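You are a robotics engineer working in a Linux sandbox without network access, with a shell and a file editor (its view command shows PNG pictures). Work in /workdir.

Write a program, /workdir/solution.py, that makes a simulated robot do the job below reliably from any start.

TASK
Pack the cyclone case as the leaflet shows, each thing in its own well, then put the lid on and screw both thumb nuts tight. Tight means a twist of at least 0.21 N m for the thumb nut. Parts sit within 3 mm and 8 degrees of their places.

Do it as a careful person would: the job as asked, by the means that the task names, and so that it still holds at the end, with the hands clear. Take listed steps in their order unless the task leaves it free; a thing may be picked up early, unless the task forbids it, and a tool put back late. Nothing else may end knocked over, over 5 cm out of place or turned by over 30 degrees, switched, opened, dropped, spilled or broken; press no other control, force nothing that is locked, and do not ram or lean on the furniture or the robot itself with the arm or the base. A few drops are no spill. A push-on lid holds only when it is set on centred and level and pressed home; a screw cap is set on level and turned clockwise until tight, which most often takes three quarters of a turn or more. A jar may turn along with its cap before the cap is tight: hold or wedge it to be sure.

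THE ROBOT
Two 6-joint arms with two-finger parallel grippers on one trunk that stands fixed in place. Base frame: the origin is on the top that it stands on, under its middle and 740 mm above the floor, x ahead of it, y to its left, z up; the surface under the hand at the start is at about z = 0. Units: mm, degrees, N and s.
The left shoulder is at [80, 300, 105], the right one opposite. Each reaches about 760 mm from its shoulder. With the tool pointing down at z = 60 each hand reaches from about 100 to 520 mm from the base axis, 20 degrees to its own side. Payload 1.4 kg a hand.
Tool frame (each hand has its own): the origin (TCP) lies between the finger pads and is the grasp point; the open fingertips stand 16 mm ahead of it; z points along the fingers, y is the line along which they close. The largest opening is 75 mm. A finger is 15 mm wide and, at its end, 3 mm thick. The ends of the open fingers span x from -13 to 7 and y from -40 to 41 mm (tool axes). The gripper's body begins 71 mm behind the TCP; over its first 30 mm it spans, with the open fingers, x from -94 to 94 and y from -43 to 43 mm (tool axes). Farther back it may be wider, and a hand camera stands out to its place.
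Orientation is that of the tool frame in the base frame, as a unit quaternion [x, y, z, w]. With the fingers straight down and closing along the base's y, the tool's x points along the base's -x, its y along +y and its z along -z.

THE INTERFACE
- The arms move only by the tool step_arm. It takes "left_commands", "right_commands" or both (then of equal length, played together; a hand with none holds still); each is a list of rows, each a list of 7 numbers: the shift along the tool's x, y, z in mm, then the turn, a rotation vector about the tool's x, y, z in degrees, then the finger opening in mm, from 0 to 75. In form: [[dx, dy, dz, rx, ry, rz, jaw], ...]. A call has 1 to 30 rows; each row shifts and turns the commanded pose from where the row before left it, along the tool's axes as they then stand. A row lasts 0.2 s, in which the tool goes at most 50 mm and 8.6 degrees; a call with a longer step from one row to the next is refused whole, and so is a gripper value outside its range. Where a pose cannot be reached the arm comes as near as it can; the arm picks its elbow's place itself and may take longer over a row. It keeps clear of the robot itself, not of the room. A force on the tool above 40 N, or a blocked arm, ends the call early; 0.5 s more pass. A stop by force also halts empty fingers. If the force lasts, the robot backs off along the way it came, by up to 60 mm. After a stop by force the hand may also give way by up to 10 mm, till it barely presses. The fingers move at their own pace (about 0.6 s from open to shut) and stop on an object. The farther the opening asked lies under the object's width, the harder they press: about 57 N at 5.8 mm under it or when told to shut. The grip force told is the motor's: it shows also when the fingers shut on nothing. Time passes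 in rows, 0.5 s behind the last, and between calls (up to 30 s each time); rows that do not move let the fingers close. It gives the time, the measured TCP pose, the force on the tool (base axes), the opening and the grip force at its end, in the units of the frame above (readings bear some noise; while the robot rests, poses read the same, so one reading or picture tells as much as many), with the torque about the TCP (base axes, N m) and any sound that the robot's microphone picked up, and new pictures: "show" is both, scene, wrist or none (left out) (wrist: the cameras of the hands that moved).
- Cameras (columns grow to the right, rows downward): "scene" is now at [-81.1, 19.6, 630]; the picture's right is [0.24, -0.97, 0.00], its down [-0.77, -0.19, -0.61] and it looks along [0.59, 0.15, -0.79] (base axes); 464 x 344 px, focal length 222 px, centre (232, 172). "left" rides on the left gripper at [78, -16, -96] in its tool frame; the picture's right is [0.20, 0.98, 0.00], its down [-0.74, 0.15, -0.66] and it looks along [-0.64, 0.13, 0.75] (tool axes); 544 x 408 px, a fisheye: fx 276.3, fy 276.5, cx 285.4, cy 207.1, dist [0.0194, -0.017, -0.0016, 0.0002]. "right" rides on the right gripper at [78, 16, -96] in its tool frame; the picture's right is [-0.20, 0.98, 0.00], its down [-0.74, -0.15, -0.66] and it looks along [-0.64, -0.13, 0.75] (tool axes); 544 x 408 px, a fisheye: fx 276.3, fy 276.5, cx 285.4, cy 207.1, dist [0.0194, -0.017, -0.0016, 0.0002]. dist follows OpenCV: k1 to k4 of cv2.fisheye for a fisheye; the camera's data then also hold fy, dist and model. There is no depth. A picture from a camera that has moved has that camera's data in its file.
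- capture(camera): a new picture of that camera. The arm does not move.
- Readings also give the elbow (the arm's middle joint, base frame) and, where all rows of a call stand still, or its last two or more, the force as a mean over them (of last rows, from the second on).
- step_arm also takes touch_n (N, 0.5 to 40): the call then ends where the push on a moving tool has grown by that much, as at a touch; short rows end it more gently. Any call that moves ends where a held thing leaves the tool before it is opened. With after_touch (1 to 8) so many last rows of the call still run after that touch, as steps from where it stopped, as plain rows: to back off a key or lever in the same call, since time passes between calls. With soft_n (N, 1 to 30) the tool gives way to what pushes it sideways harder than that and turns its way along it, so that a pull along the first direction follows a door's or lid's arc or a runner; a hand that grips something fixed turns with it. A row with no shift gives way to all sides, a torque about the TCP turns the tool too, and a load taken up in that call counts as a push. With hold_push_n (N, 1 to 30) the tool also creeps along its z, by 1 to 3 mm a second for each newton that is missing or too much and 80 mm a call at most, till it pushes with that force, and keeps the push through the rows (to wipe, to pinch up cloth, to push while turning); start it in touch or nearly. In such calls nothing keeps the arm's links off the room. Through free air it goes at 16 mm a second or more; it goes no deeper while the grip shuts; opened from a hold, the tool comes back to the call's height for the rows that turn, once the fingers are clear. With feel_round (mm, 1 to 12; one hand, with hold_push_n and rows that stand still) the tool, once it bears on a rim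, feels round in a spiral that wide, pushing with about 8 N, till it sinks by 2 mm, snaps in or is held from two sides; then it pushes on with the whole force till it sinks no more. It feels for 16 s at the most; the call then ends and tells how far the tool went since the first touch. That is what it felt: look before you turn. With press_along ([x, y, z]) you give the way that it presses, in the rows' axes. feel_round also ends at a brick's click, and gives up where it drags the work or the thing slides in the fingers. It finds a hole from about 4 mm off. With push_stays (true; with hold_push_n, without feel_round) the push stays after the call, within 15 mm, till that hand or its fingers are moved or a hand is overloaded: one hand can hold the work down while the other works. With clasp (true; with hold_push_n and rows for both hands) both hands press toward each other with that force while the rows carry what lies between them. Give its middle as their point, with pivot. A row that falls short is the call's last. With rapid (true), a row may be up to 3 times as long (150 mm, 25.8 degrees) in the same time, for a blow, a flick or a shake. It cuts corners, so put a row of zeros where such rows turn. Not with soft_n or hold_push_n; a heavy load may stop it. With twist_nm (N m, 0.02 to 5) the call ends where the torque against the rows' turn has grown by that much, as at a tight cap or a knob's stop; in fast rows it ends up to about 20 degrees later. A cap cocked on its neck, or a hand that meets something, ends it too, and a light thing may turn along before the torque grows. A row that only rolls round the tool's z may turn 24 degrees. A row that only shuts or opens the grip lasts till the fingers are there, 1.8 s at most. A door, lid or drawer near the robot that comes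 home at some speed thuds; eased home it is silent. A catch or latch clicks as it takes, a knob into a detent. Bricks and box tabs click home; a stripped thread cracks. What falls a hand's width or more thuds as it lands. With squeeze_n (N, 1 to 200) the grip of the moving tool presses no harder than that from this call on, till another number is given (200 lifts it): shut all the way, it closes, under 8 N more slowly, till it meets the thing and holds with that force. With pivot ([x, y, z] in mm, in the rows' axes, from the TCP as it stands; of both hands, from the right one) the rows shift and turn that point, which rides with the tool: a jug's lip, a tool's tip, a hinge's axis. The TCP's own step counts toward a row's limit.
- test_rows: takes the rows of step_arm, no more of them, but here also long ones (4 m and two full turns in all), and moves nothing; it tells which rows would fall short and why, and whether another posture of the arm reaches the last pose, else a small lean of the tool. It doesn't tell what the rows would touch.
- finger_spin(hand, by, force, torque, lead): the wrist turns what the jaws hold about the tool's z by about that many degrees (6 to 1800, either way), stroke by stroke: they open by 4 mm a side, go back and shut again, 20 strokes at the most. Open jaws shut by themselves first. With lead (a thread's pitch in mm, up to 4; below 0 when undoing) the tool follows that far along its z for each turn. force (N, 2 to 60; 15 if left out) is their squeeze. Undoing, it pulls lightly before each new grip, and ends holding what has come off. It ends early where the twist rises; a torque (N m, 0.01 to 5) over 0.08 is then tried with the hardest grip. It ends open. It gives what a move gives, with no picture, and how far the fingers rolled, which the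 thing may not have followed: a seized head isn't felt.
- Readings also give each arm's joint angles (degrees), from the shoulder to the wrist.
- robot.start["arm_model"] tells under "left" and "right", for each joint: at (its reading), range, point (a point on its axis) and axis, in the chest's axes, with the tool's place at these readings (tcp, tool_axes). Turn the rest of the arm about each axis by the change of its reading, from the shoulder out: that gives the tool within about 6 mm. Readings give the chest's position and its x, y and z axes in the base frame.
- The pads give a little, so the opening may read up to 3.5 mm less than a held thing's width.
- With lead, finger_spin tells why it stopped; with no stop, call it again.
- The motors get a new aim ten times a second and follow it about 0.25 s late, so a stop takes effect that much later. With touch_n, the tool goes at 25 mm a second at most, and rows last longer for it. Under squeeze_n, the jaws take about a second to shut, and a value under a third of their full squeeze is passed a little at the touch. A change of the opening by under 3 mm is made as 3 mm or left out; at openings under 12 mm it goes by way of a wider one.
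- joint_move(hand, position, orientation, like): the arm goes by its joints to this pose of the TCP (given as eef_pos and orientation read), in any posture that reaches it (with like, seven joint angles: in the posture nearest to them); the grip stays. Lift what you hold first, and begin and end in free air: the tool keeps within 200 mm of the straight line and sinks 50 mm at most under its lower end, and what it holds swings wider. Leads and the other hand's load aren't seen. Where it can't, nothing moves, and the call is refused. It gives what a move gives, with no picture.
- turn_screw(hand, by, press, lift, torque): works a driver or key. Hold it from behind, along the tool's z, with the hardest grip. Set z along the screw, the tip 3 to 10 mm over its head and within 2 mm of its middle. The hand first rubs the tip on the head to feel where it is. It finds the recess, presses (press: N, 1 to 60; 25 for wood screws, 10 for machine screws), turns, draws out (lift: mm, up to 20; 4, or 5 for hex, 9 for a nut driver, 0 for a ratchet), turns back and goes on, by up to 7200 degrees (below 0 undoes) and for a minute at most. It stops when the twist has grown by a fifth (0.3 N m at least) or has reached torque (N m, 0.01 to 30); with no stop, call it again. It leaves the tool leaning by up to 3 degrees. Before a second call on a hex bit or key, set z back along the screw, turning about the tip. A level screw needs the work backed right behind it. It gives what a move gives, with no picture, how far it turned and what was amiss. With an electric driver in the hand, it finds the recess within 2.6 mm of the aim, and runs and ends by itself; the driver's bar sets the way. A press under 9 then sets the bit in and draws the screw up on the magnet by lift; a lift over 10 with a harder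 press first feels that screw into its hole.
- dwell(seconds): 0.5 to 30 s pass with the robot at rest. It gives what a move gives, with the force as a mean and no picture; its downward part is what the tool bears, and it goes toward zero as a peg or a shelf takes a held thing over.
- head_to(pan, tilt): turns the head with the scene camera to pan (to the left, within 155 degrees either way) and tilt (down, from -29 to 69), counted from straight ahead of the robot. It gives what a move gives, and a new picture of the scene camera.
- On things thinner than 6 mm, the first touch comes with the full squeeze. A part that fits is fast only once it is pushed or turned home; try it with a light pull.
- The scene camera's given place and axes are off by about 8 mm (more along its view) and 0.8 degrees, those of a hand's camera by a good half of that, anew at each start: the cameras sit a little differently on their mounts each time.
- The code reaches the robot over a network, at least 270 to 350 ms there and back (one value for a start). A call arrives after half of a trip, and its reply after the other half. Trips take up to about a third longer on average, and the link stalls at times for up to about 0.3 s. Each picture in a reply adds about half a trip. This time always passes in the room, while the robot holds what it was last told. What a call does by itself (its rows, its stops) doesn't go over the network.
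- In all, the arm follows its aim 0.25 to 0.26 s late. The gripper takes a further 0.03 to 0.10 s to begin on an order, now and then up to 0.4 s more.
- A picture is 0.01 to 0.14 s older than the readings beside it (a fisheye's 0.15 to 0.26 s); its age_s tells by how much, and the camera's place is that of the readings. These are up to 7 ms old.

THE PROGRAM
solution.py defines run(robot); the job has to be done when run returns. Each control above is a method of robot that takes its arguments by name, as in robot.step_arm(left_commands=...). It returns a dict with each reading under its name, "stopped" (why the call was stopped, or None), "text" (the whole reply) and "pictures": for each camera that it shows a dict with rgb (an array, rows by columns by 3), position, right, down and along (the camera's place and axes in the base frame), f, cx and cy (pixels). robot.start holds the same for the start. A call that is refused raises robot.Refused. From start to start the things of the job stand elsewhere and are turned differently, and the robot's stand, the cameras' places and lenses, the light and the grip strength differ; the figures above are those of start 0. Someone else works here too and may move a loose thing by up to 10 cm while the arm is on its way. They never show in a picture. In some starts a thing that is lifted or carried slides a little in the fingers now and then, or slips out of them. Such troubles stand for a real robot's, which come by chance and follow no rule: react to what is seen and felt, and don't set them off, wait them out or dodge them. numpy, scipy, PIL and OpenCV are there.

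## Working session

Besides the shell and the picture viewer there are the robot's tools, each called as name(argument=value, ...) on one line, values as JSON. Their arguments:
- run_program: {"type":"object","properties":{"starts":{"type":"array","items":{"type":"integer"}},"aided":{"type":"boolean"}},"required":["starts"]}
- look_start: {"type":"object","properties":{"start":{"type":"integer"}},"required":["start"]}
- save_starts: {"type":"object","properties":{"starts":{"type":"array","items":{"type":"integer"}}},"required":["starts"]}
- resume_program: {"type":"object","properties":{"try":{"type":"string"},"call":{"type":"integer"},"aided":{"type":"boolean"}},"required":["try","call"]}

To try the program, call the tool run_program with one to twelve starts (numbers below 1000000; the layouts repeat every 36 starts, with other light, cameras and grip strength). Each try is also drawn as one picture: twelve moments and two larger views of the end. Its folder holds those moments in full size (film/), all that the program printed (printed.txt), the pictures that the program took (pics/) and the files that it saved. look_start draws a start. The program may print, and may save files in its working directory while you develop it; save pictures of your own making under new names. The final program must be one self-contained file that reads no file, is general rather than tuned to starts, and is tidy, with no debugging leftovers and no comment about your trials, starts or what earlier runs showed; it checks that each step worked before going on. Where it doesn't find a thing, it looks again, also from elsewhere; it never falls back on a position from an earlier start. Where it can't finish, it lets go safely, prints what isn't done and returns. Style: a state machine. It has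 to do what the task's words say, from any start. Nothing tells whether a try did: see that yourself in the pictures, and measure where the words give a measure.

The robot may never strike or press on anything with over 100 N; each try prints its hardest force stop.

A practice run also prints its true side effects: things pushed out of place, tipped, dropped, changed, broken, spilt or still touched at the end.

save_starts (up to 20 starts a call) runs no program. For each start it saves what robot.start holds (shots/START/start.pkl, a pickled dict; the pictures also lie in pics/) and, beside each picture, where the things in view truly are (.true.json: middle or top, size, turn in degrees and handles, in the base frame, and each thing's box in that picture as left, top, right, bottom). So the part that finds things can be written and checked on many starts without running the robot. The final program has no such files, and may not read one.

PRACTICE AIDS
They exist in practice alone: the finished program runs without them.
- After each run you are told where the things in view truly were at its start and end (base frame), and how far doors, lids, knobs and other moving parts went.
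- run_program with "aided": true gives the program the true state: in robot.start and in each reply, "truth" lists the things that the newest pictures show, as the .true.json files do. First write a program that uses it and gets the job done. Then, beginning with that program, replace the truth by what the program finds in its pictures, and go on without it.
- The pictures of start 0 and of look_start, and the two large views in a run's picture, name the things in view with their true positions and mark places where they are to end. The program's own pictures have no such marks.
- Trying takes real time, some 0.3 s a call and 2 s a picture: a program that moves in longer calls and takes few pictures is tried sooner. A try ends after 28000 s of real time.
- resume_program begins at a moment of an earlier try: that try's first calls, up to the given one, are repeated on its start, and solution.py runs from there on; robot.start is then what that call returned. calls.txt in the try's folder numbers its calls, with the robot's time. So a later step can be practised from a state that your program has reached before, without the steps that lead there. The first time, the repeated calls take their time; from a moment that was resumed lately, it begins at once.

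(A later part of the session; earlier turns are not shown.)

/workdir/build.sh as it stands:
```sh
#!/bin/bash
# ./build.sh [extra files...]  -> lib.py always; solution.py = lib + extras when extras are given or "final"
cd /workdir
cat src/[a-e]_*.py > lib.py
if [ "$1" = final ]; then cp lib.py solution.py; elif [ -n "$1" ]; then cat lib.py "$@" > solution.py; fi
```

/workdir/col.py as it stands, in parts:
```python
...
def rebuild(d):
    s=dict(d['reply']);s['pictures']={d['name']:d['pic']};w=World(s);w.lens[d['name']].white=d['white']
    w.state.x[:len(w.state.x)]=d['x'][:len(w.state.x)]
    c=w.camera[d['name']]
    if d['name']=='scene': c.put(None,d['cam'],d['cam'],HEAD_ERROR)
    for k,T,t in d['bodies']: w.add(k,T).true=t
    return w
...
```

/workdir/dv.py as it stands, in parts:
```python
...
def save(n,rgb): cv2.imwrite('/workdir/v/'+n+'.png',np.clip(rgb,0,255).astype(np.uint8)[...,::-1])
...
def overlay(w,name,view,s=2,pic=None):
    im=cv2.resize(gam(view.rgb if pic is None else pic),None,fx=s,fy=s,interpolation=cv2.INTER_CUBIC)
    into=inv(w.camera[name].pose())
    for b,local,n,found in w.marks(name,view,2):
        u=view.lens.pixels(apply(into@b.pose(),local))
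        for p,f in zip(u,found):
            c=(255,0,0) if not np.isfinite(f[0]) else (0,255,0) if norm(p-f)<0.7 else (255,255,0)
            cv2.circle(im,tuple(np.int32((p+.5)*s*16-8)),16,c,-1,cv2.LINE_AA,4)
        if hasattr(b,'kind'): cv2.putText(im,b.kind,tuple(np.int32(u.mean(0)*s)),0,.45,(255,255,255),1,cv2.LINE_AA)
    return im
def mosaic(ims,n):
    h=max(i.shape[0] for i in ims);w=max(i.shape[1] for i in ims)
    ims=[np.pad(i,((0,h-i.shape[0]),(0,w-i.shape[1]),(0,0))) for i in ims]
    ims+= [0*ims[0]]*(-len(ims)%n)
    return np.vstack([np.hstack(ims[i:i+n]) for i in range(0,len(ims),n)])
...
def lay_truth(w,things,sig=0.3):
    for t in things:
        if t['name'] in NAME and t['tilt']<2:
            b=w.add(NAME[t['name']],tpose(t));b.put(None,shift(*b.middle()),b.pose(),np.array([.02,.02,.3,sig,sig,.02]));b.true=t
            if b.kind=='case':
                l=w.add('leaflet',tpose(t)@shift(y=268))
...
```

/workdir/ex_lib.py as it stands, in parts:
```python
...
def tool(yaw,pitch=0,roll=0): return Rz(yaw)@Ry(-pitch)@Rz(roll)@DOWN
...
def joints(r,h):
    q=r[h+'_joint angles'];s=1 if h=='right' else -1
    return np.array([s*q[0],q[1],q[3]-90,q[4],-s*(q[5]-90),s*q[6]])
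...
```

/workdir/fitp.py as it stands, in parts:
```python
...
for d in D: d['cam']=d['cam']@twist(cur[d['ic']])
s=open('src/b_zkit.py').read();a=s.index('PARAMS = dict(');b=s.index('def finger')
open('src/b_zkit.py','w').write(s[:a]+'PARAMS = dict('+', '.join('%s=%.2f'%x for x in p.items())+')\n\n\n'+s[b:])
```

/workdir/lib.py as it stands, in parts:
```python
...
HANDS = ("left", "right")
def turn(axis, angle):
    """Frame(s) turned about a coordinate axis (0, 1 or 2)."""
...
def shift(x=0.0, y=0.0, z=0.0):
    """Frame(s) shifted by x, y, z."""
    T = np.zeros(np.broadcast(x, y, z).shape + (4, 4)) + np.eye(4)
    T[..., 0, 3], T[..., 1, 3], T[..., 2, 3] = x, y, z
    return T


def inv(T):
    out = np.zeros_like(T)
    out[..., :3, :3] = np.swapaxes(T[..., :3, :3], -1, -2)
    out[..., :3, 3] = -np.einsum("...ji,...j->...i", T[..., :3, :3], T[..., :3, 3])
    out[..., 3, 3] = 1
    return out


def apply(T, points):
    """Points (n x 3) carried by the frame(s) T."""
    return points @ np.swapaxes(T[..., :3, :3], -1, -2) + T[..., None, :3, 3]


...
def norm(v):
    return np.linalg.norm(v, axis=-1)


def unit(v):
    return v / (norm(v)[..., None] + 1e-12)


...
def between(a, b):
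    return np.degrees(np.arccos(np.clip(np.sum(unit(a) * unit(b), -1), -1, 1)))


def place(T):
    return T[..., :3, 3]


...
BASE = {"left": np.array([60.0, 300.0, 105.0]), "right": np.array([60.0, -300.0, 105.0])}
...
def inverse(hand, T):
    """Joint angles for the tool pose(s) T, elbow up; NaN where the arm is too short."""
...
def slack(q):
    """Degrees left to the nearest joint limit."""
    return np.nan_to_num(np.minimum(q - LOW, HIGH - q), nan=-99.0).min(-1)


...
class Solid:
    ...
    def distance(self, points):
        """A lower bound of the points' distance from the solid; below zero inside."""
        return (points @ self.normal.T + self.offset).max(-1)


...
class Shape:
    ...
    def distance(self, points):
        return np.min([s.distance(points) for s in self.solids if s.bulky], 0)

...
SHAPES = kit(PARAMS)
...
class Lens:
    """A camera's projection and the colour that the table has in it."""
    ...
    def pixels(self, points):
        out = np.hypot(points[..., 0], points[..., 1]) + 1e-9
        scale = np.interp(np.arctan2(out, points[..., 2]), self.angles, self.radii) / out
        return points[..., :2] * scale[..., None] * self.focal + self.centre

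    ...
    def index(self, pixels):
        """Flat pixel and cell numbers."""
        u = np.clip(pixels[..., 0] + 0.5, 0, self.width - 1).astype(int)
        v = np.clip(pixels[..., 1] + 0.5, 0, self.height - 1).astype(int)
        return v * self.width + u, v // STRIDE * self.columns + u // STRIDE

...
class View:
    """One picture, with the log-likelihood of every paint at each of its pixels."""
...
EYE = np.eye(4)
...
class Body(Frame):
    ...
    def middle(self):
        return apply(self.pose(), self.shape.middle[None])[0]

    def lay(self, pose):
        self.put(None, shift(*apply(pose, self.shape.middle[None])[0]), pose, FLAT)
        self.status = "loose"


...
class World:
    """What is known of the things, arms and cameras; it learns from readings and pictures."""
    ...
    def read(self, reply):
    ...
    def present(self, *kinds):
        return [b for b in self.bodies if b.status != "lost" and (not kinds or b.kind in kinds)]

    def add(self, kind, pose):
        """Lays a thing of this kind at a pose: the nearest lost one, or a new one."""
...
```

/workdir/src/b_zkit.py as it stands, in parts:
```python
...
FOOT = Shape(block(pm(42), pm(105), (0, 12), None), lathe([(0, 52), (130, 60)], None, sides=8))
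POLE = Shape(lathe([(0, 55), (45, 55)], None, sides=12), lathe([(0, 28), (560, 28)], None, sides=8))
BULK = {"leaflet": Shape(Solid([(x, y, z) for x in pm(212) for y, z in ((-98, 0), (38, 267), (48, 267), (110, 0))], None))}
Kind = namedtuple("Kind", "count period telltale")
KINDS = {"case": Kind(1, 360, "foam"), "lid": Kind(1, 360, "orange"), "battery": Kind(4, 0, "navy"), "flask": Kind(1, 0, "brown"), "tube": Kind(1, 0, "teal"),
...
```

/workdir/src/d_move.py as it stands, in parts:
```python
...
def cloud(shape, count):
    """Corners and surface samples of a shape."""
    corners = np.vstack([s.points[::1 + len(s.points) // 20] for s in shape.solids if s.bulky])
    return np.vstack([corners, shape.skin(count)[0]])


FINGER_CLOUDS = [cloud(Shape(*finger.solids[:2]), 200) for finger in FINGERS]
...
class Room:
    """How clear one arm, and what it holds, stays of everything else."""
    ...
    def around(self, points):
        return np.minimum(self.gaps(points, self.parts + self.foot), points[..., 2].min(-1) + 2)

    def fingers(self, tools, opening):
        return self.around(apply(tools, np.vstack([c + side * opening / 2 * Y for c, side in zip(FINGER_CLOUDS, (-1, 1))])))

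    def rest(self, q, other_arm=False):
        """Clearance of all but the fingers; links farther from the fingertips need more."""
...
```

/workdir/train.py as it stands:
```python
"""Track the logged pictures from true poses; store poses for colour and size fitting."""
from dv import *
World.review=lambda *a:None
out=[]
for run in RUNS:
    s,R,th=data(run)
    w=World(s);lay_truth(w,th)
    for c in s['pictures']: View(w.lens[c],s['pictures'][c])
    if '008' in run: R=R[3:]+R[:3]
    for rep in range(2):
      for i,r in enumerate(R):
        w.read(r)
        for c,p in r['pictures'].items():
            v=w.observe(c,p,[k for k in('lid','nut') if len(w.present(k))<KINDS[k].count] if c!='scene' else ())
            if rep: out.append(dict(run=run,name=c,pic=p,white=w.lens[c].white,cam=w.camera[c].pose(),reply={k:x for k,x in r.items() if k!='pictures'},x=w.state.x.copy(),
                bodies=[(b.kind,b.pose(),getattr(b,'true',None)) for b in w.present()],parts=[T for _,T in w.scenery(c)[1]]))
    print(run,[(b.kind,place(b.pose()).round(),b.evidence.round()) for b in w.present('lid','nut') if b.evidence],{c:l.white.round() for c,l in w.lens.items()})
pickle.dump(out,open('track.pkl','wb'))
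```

```bash
cd /workdir; ./build.sh; python train.py >/dev/null; cat > crops.py <<'E'
from dv import *
import col,sys
best={}
for d in col.D:
    if d['name']=='scene': continue
    L=Lens(d['pic'])
    for k,T,t in d['bodies']:
        if k=='nut' or t:
            p=apply(inv(d['cam'])@T,SHAPES[k].middle[None])[0];u=L.pixels(p)
            if 60<u[0]<480 and 45<u[1]<190 and p[2]>0: best.setdefault(k,[]).append((norm(p),id(d),d,u))
ims=[]
for k in sys.argv[1].split(','):
    for far,_,d,u in sorted(best[k],key=lambda x:x[:2])[:int(sys.argv[2])]:
        w=col.rebuild(d);v=View(w.lens[d['name']],d['pic'])
        r=int(max(30,SHAPES[k].radius*276/far*1.05));s=5
        im=np.pad(overlay(w,d['name'],v,s,d['pic']['rgb']),((600,600),(600,600),(0,0)));x,y=np.int32(u*s)+600
        ims.append(cv2.resize(im[y-r*s:y+r*s,x-r*s:x+r*s],(400,400),interpolation=cv2.INTER_AREA))
save('m',mosaic(ims,4))
E
sed -i 's/16,c,-1,cv2.LINE_AA,4)/16+4*s,c,-1,cv2.LINE_AA,4)/' dv.py; python crops.py radio,tin,bandage,flask,tube,battery,candle,torch 2
```

```text
(no output)
```

View /workdir/v/m.png

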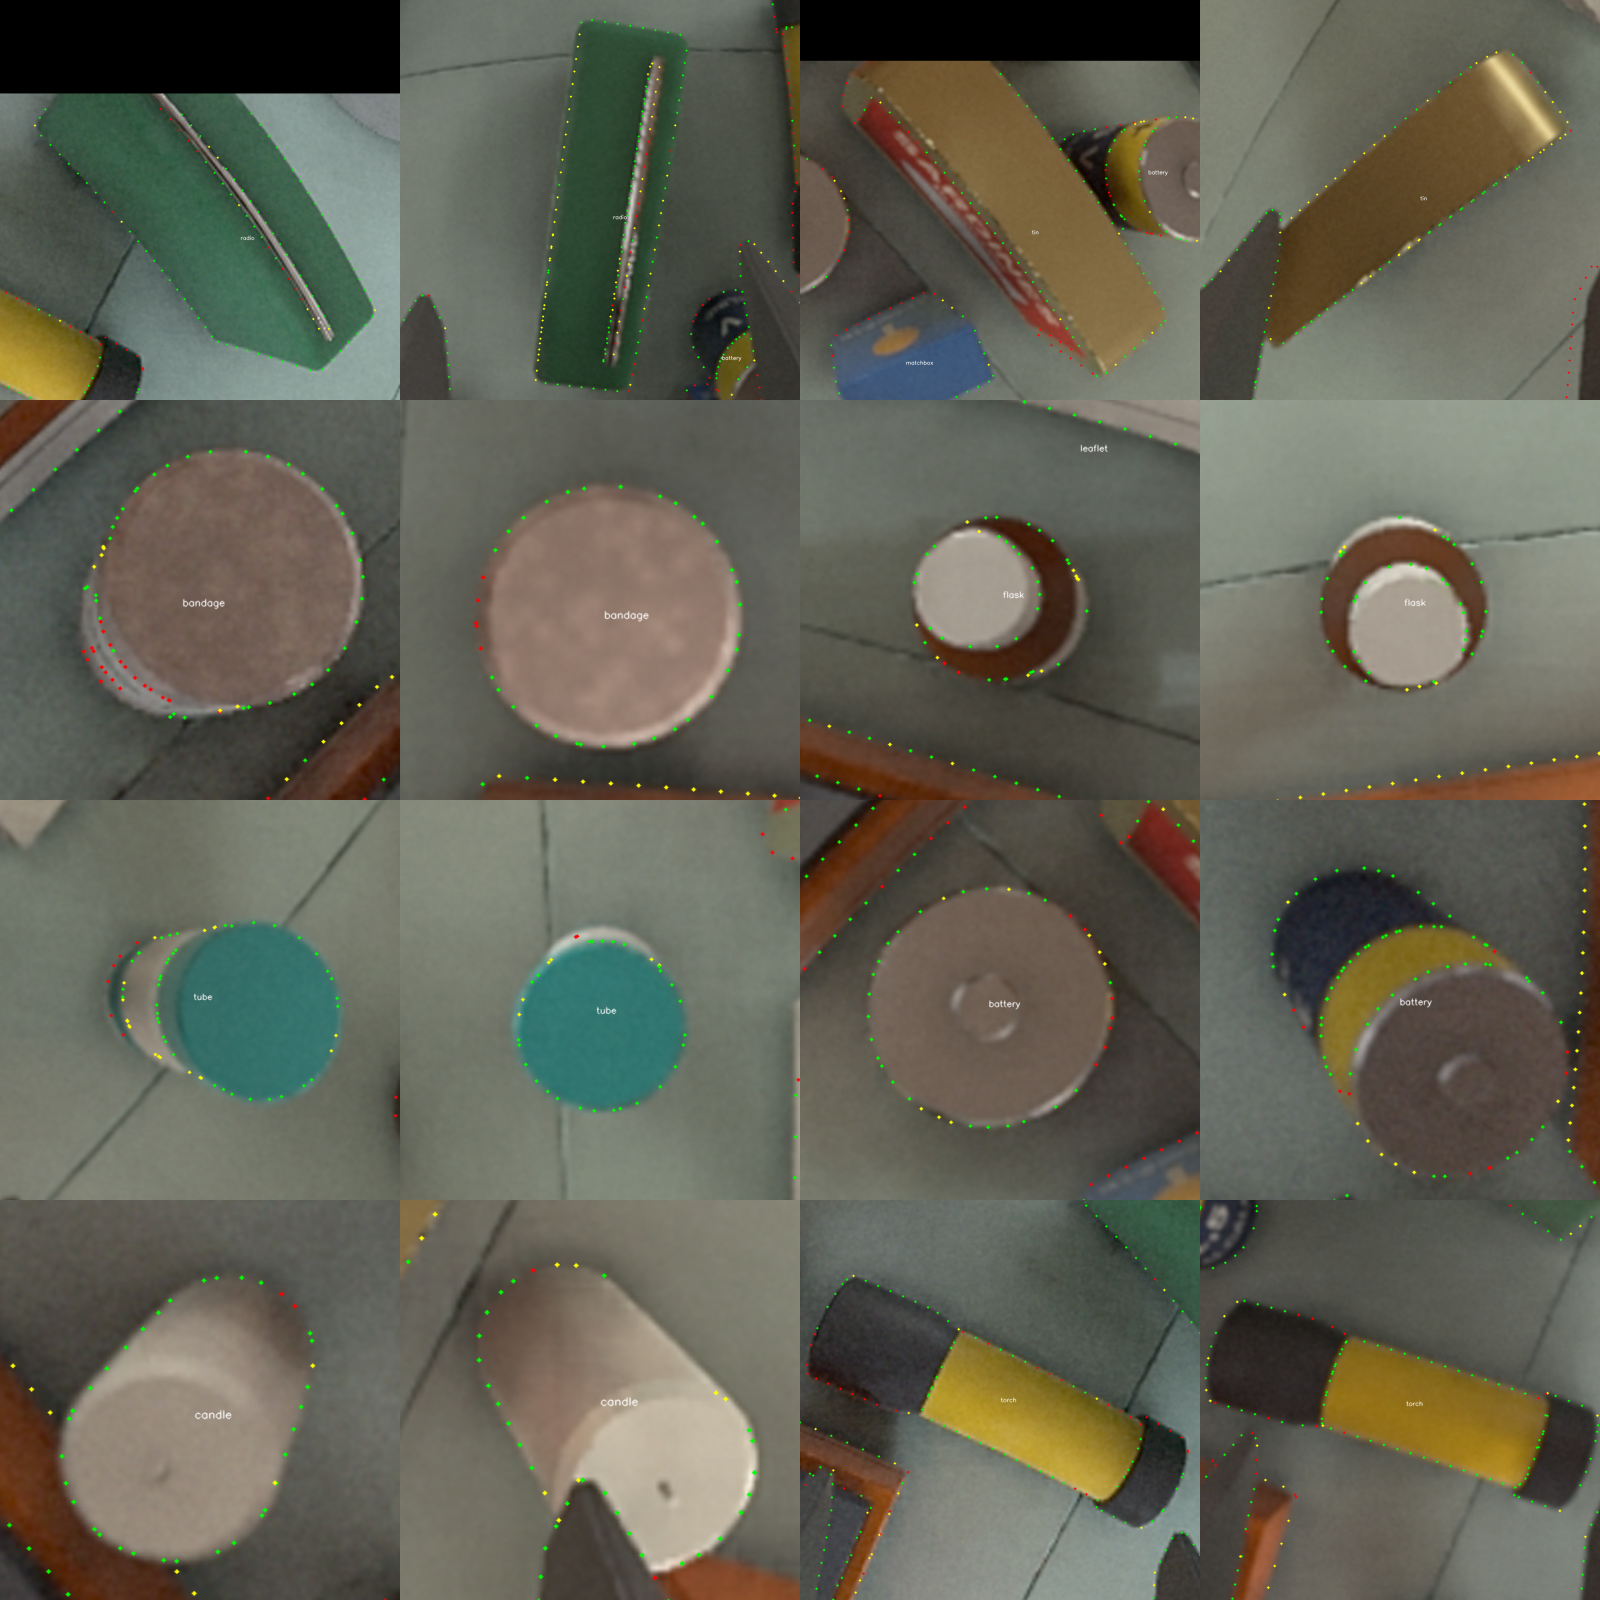

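```bash
cd /workdir; python - <<'E'
s=open('src/b_zkit.py').read()
s=s[:s.index('Kind = namedtuple')]+'''# period: the turn after which a thing looks the same (0 if round); holds: x, z and width of the places to grip.
Kind = namedtuple("Kind", "count period telltale holds")
KINDS = {
    "case": Kind(1, 360, "foam", ()),
    "lid": Kind(1, 360, "orange", [(0, 79, 13), (-15, 79, 13), (15, 79, 13)]),
    "battery": Kind(4, 0, "navy", [(0, 49, 33)]),
    "flask": Kind(1, 0, "brown", [(0, 59, 17)]),
    "tube": Kind(1, 0, "teal", [(0, 53, 24)]),
    "torch": Kind(1, 360, "yellow", [(0, 19, 25), (-15, 19, 25)]),
    "radio": Kind(1, 360, "green", [(0, 49, 28), (-20, 49, 28), (20, 49, 28)]),
    "tin": Kind(2, 180, "gold", [(0, 49, 24), (-20, 49, 24), (20, 49, 24)]),
    "candle": Kind(3, 0, "wax", [(0, 47, 30)]),
    "bandage": Kind(1, 0, "pink", [(0, 45, 36)]),
    "matchbox": Kind(1, 180, "blue", [(0, 45, 16)]),
    "nut": Kind(2, 0, "black", [(0, 13, 31)]),
}
FOAM, FLOOR = 39.0, 4.0
STEPS = [[("battery", x, 71.0, FLOOR) for x in (-112.0, -68.0, -24.0, 20.0)],
         [("flask", 107.3, 71.0, FLOOR), ("tube", 63.2, 71.0, FLOOR)],
         [("torch", 56.2, 21.0, 24.0), ("radio", -58.0, 21.0, FLOOR)],
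         [("tin", x, -25.0, FLOOR) for x in (-56.0, 56.2)],
         [("candle", x, -71.0, FLOOR) for x in (-107.1, -60.0, -12.9)],
         [("bandage", 102.3, -71.0, FLOOR), ("matchbox", 43.2, -71.0, FLOOR)]]


'''
open('src/b_zkit.py','w').write(s)
E
cat > src/d_plan.py <<'E'
# ---------------------------------------------------------------- planning

PAD = 6.0
Station = namedtuple("Station", "cost hand tool opening rise standoff")
Plan = namedtuple("Plan", "cost body pick goal final")


def grips(kind):
    """Tool poses in a thing's frame, with the width gripped and a cost."""
    flips = (0, 180) if KINDS[kind].period == 360 else (0,)
    pitches = (*range(-70, 0, 10), 0, 5, 10, *range(15, 71, 5))
    table = [(shift(x, 0, z) @ turn(2, flip) @ turn(1, 180 - pitch) @ shift(z=-PAD), width, abs(pitch) / 12 + abs(x) / 8)
             for x, z, width in KINDS[kind].holds for flip in flips for pitch in pitches]
    return [np.array(column) for column in zip(*table)]


def reachable(world, hand, tools):
    """Joint angles for tool poses, and how far their readings stay from the limits."""
    q = inverse(hand, tools)
    return q, slack(q - world.state.x[world.joints[hand].slot])


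def stations(world, hand, body, pose, holds, widths, rise, picking, without=()):
    """For each hold on a thing at a pose: the best way for a hand to be there, or None."""
    period = KINDS[body.kind].period
    spins = np.arange(0, 360, period or 10)
    poses = np.repeat(pose @ turn(2, spins), len(holds), 0)
    hold = np.tile(np.arange(len(holds)), len(spins))
    tools = poses @ holds[hold]
    back = unit((BASE[hand] - place(pose)) * (1, 1, 0))
    rises, offs = np.array([70, 45, 30, 12]), np.array([back * b + Z * up for b, up in ((0, 70), (20, 70), (40, 60), (60, 45))])
    q, spare = reachable(world, hand, tools)
    i = np.flatnonzero((spare > 1.5) & (abs(tools[:, 2, 1]) < 0.15) & (tools[:, 2, 2] < -0.3))
    risen = reachable(world, hand, shift(z=rises)[:, None] @ tools[i])[1] > 1
    stood = reachable(world, hand, shift(*offs.T)[:, None] @ tools[i])[1] > 1
    good = stood.any(0) & risen[rises >= rise].any(0)
    i, high, off = i[good], rises[risen.argmax(0)][good], offs[stood.argmax(0)][good]
    best = [None] * len(holds)
    if not len(i):
        return best
    tools, q, hold, poses = tools[i], q[i], hold[i], poses[i]
    room = Room(world, hand, (body, *without), [(body.shape, pose)] if picking else [])
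    gaps = (8, 14, 22) if picking else (8,)
    shown = shift(z=0 if picking else 4) @ tools
    fingers = np.array([room.fingers(shown, widths[hold] + gap) for gap in gaps])
    opening = widths[hold] + np.array(gaps)[fingers.argmax(0)]
    clear = np.minimum(fingers.max(0), room.rest(q))
    slant = np.flatnonzero((clear > 0) & (high < 70))
    bare = Room(world, hand, (body, *without))
    for share in (0.4, 1.0) if len(slant) else ():
        way = shift(*(off[slant] * share + Z * high[slant, None] * (1 - share)).T)
        clear[slant] = np.min([clear[slant], room.fingers(way @ tools[slant], opening[slant]),
                               np.nan_to_num(room.rest(inverse(hand, way @ tools[slant])), nan=-1),
                               bare.around(apply(way @ poses[slant], cloud(body.shape, 60)))], 0)
    cost = 30 / (np.clip(clear, 0, 12) + 0.5) + np.maximum(0, 8 - spare[i]) / 2 + (70 - high) / 20
    for k in np.argsort(-cost):
        if clear[k] > 1:
            best[hold[k]] = Station(cost[k], hand, tools[k], opening[k], high[k], shift(*off[k]) @ tools[k])
    return best


def costs(options):
    return np.array([s.cost if s else np.inf for s in options])


def free_spots(world, body, count=7):
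    """Roomy places on the table, among the arms' feet and the case."""
    case = world.present("case")[0]
    known = np.vstack([apply(b.pose(), b.shape.box)[:, :2] for b in world.present("case", "lid", "leaflet")] + [BASE[h][:2] for h in HANDS])
    spots = np.stack(np.meshgrid(np.arange(80, 600, 20), np.arange(-500, 501, 20), 20), -1).reshape(-1, 3)
    planes = ConvexHull(known).equations
    spots = spots[((spots[:, :2] @ planes[:, :2].T + planes[:, 2]).max(1) < 0) & (apply(inv(case.pose()), spots)[:, 1] < 130)]
    parts = [(POLE, EYE)] + [(FOOT, shift(*BASE[h][:2])) for h in HANDS]
    parts += [(BULK.get(b.kind, b.shape), b.pose()) for b in world.present() if b is not body]
    room = np.min([shape.distance(apply(inv(pose), spots)) for shape, pose in parts], 0)
    reach = np.array([norm((spots - BASE[h])[:, :2]) for h in HANDS])
    merit = np.minimum(room, 90) - np.maximum(0, reach.max(0) - 440) / 5 - np.maximum(0, 200 - reach.min(0)) / 2
    merit[room < body.shape.high[0] + 14] = -np.inf
    chosen = []
    while len(chosen) < count and np.isfinite(merit.max()):
        chosen.append(spots[merit.argmax()] * (1, 1, 0))
        merit[norm(spots - spots[merit.argmax()]) < 70] = -np.inf
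    return chosen


def plan_move(world, body, goal, without=(), thorough=True):
    """The next pick and where it leads: to the goal, or to a spot on the table for a new grip."""
    holds, widths, extra = grips(body.kind)
    picks = [s for h in HANDS for s in stations(world, h, body, body.pose(), holds, widths, 12, True, without)]
    first = costs(picks) + np.tile(extra, 2)
    if not np.isfinite(first.min()):
        return None
    last = np.zeros(len(first))
    best = None
    if goal is not None:
        last = costs([s for h in HANDS for s in stations(world, h, body, goal, holds, widths, 45, False)]) + np.tile(extra, 2)
        k = np.argmin(first + last)
        best = Plan(first[k] + last[k], body, picks[k], goal, True) if np.isfinite(first[k] + last[k]) else None
        if not thorough or best and best.cost < first.min() + last.min() + 14:
            return best
    useful = np.flatnonzero(np.isfinite(np.minimum(first, last if goal is not None else np.inf)).reshape(2, -1).any(0))
    both = np.r_[useful, useful + len(holds)]
    for spot in free_spots(world, body):
        for yaw in range(0, KINDS[body.kind].period or 1, 30):
            pose = shift(*spot) @ turn(2, yaw)
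            middle = costs([s for h in HANDS for s in stations(world, h, body, pose, holds[useful], widths[useful], 12, True)])
            k = np.argmin(first[both] + middle)
            cost = first[both][k] + middle[k] + min(np.min(middle + last[both]), 80) + 6
            if np.isfinite(cost) and (not best or cost < best.cost):
                best = Plan(cost, body, picks[both[k]], pose, False)
        if best and best.cost < first.min() + last.min() + 20:
            break
    return best


E
python - <<'E'
s=open('/workdir/src/d_move.py').read()
s=s.replace('''        return self.around(apply(tools, np.vstack([c + side * opening / 2 * Y for c, side in zip(FINGER_CLOUDS, (-1, 1))])))''','''        return self.around(np.concatenate([apply(tools @ shift(y=side * opening / 2), c) for c, side in zip(FINGER_CLOUDS, (-1, 1))], -2))''')
open('/workdir/src/d_move.py','w').write(s)
E
./build.sh; cat > tplan.py <<'E'
from dv import *
import sys
ns=sys.argv[1:] or sorted((n for n in os.listdir('shots') if os.path.exists(f'shots/{n}/start.pkl')),key=int)
for n in ns:
    s=pickle.load(open(f'shots/{n}/start.pkl','rb'));w=World(s);t0=time.time()
    th={(t['name'],tuple(t['centre'])):t for c in('scene','left','right') for t in json.load(open(f'shots/{n}/pics/000_{c}.true.json'))['things']}
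    lay_truth(w,th.values());C=w.present('case')[0].pose()
    if not w.present('lid'): w.add('lid',C@shift(-373,-100))
    out=[]
    for step in STEPS:
        todo=list(step);tries=0
        while todo and tries<12:
            tries+=1;P=[]
            for well in todo[:1] if todo[0][0]==todo[-1][0] else todo:
                for b in w.present(well[0]):
                    if b.status=='loose':
                        p=plan_move(w,b,C@shift(*well[1:]))
                        if p: P.append((p.cost,id(p),p,well))
            if not P: out.append('FAIL:'+','.join(t[0]+'%d'%min([norm((b.middle()-BASE['left'])[:2]) for b in w.present(t[0]) if b.status=='loose'] or [0]) for t in todo));break
            _,_,p,well=min(P);p.body.lay(p.goal)
            out.append('%s%s%d/%d%s'%(well[0][:3],p.pick.hand[0].upper(),between(p.pick.tool[:3,2],-Z).round(),p.cost,'' if p.final else '*'))
            if p.final: p.body.status='packed';todo.remove(well)
    print(n,'%.0fs'%(time.time()-t0),' '.join(out),flush=True)
E
python tplan.py 0 2 3 4 5 6
```

```text
0 16s batL10/8 batL10/8 batL0/9 batL15/9 flaL10/7 tubL15/7 radL0/5 torR0/92* torR0/91* torR0/91* torR0/91* torR0/91* torR0/91* torR0/91* torR0/91* torR0/91* torR0/91* torR0/91* tinL0/5 FAIL:tin568 canL0/6 canL0/6 canL50/16 banR10/9 matL10/10
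2 13s batL15/8 batL10/7 batL20/9 batR15/8 tubL0/6 flaL45/22 radL0/5 torR0/91* torL0/91* torR0/91* torL0/91* torL0/91* torL0/91* torL0/91* torL0/91* torL0/91* torL0/91* torL0/91* tinL0/6 tinL20/13 canL0/6 canL0/7 canL0/8 banR0/7 matL0/7
3 14s batL15/8 batR10/7 batR0/6 batR0/5 flaR20/8 tubL35/11 radR0/17* radR10/7 torR0/91* torR0/91* torR0/91* torR0/91* torR0/91* torR0/91* torR0/91* torR0/91* torR0/91* torR0/91* tinL10/7 tinR15/8 canR0/6 canL0/6 canL0/7 banR0/7 matR0/7
4 12s batL0/5 batL0/6 batL15/8 batL40/13 flaL0/5 tubL0/6 radL0/5 torL0/91* torR0/91* torR0/91* torR0/91* torR0/91* torR0/91* torR0/91* torR0/91* torR0/91* torR0/91* torR0/91* tinL10/8 tinL35/12 canL0/6 canL0/6 canL0/6 banL0/7 matL5/8
5 13s batL0/6 batL10/7 batR15/8 batR5/7 tubL0/6 flaL30/10 radL0/5 torL0/91* torL0/91* torL0/91* torL0/91* torL0/91* torL0/91* torL0/91* torL0/91* torL0/91* torL0/91* torL0/91* tinL0/8 tinL10/8 canL0/6 canL0/6 canL40/14 banR0/7 matL5/8
6 14s batL10/8 batL10/8 batL10/7 batL20/9 flaL60/21 tubL60/24* tubL0/6 radL0/5 torR0/92* torL0/91* torL0/91* torL0/91* torL0/91* torL0/91* torL0/91* torL0/91* torL0/91* torL0/91* torL0/91* tinL5/6 tinL20/13 canL0/6 canL0/6 canL30/13 banL0/8 matL25/15
```

```bash
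cd /workdir; ls -la . src runs; wc -l src/*.py
```

```text
.:
total 99676
drwxr-xr-x  8 agent agent     4096 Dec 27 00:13 .
drwxr-xr-x 22 root  root      4096 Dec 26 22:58 ..
-rw-r--r--  1 agent agent   449179 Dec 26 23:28 ba0.pkl
-rw-r--r--  1 agent agent     4695 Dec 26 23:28 ba0.py
-rw-r--r--  1 agent agent     1529 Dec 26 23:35 ba1.py
-rwxr-xr-x  1 agent agent      267 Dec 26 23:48 build.sh
-rw-r--r--  1 agent agent     1981 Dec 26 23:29 cal0.py
-rw-r--r--  1 agent agent     1083 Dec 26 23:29 cal1.py
-rw-r--r--  1 agent agent     2826 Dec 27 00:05 col.py
-rw-r--r--  1 agent agent  2050211 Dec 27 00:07 colours.pkl
-rw-r--r--  1 agent agent      817 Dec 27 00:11 crops.py
-rw-r--r--  1 agent agent     3379 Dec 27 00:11 dv.py
-rw-r--r--  1 agent agent      935 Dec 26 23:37 ex1.py
-rw-r--r--  1 agent agent     3285 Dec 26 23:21 ex_lib.py
-rw-r--r--  1 agent agent     1448 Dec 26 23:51 fake.py
-rw-r--r--  1 agent agent     4205 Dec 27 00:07 fitp.py
-rw-r--r--  1 agent agent     1053 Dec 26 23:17 kin0.py
-rw-r--r--  1 agent agent     1374 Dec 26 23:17 layouts.py
-rw-r--r--  1 agent agent    62716 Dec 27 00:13 lib.py
-rw-r--r--  1 agent agent     1774 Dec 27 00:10 params.pkl
drwxr-xr-x  2 agent agent     4096 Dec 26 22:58 pics
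drwxr-xr-x 16 agent agent     4096 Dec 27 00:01 runs
drwxr-xr-x 36 agent agent     4096 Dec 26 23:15 shots
-rw-r--r--  1 agent agent    56792 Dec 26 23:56 solution.py
-rw-r--r--  1 agent agent     1245 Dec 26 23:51 spy.py
drwxr-xr-x  2 agent agent     4096 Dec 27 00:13 src
drwxr-xr-x  3 agent agent     4096 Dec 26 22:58 start0
-rw-r--r--  1 agent agent     1101 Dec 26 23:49 t.py
-rw-r--r--  1 agent agent     1400 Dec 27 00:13 tplan.py
-rw-r--r--  1 agent agent 99310732 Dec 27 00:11 track.pkl
-rw-r--r--  1 agent agent     1035 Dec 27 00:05 train.py
drwxr-xr-x  2 agent agent     4096 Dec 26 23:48 v
-rw-r--r--  1 agent agent     1123 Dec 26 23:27 vis0.py
-rw-r--r--  1 agent agent     1578 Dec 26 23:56 x1.py

runs:
total 64
drwxr-xr-x 16 agent agent 4096 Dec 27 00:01 .
drwxr-xr-x  8 agent agent 4096 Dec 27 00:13 ..
drwxr-xr-x  3 agent agent 4096 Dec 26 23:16 004_start2
drwxr-xr-x  4 agent agent 4096 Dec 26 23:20 005_start3
drwxr-xr-x  4 agent agent 4096 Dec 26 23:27 006_start9
drwxr-xr-x  4 agent agent 4096 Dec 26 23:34 007_start3
drwxr-xr-x  4 agent agent 4096 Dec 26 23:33 007_start39
drwxr-xr-x  4 agent agent 4096 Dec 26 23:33 007_start75
drwxr-xr-x  4 agent agent 4096 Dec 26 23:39 008_start111
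drwxr-xr-x  4 agent agent 4096 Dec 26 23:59 010_start0
drwxr-xr-x  4 agent agent 4096 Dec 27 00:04 011_start11
drwxr-xr-x  4 agent agent 4096 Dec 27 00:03 011_start15
drwxr-xr-x  4 agent agent 4096 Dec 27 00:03 011_start20
drwxr-xr-x  4 agent agent 4096 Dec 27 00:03 011_start30
drwxr-xr-x  4 agent agent 4096 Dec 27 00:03 011_start4
drwxr-xr-x  4 agent agent 4096 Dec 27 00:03 011_start6

src:
total 88
drwxr-xr-x 2 agent agent  4096 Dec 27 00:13 .
drwxr-xr-x 8 agent agent  4096 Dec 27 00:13 ..
-rw-r--r-- 1 agent agent  4973 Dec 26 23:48 a_geom.py
-rw-r--r-- 1 agent agent  1955 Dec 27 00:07 b_colours.py
-rw-r--r-- 1 agent agent  5914 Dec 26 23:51 b_model.py
-rw-r--r-- 1 agent agent  8828 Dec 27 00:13 b_zkit.py
-rw-r--r-- 1 agent agent 25598 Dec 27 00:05 c_vision.py
-rw-r--r-- 1 agent agent  9136 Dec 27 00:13 d_move.py
-rw-r--r-- 1 agent agent  6312 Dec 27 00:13 d_plan.py
  149 src/a_geom.py
   28 src/b_colours.py
  124 src/b_model.py
  109 src/b_zkit.py
  504 src/c_vision.py
  189 src/d_move.py
  115 src/d_plan.py
 1218 total
```

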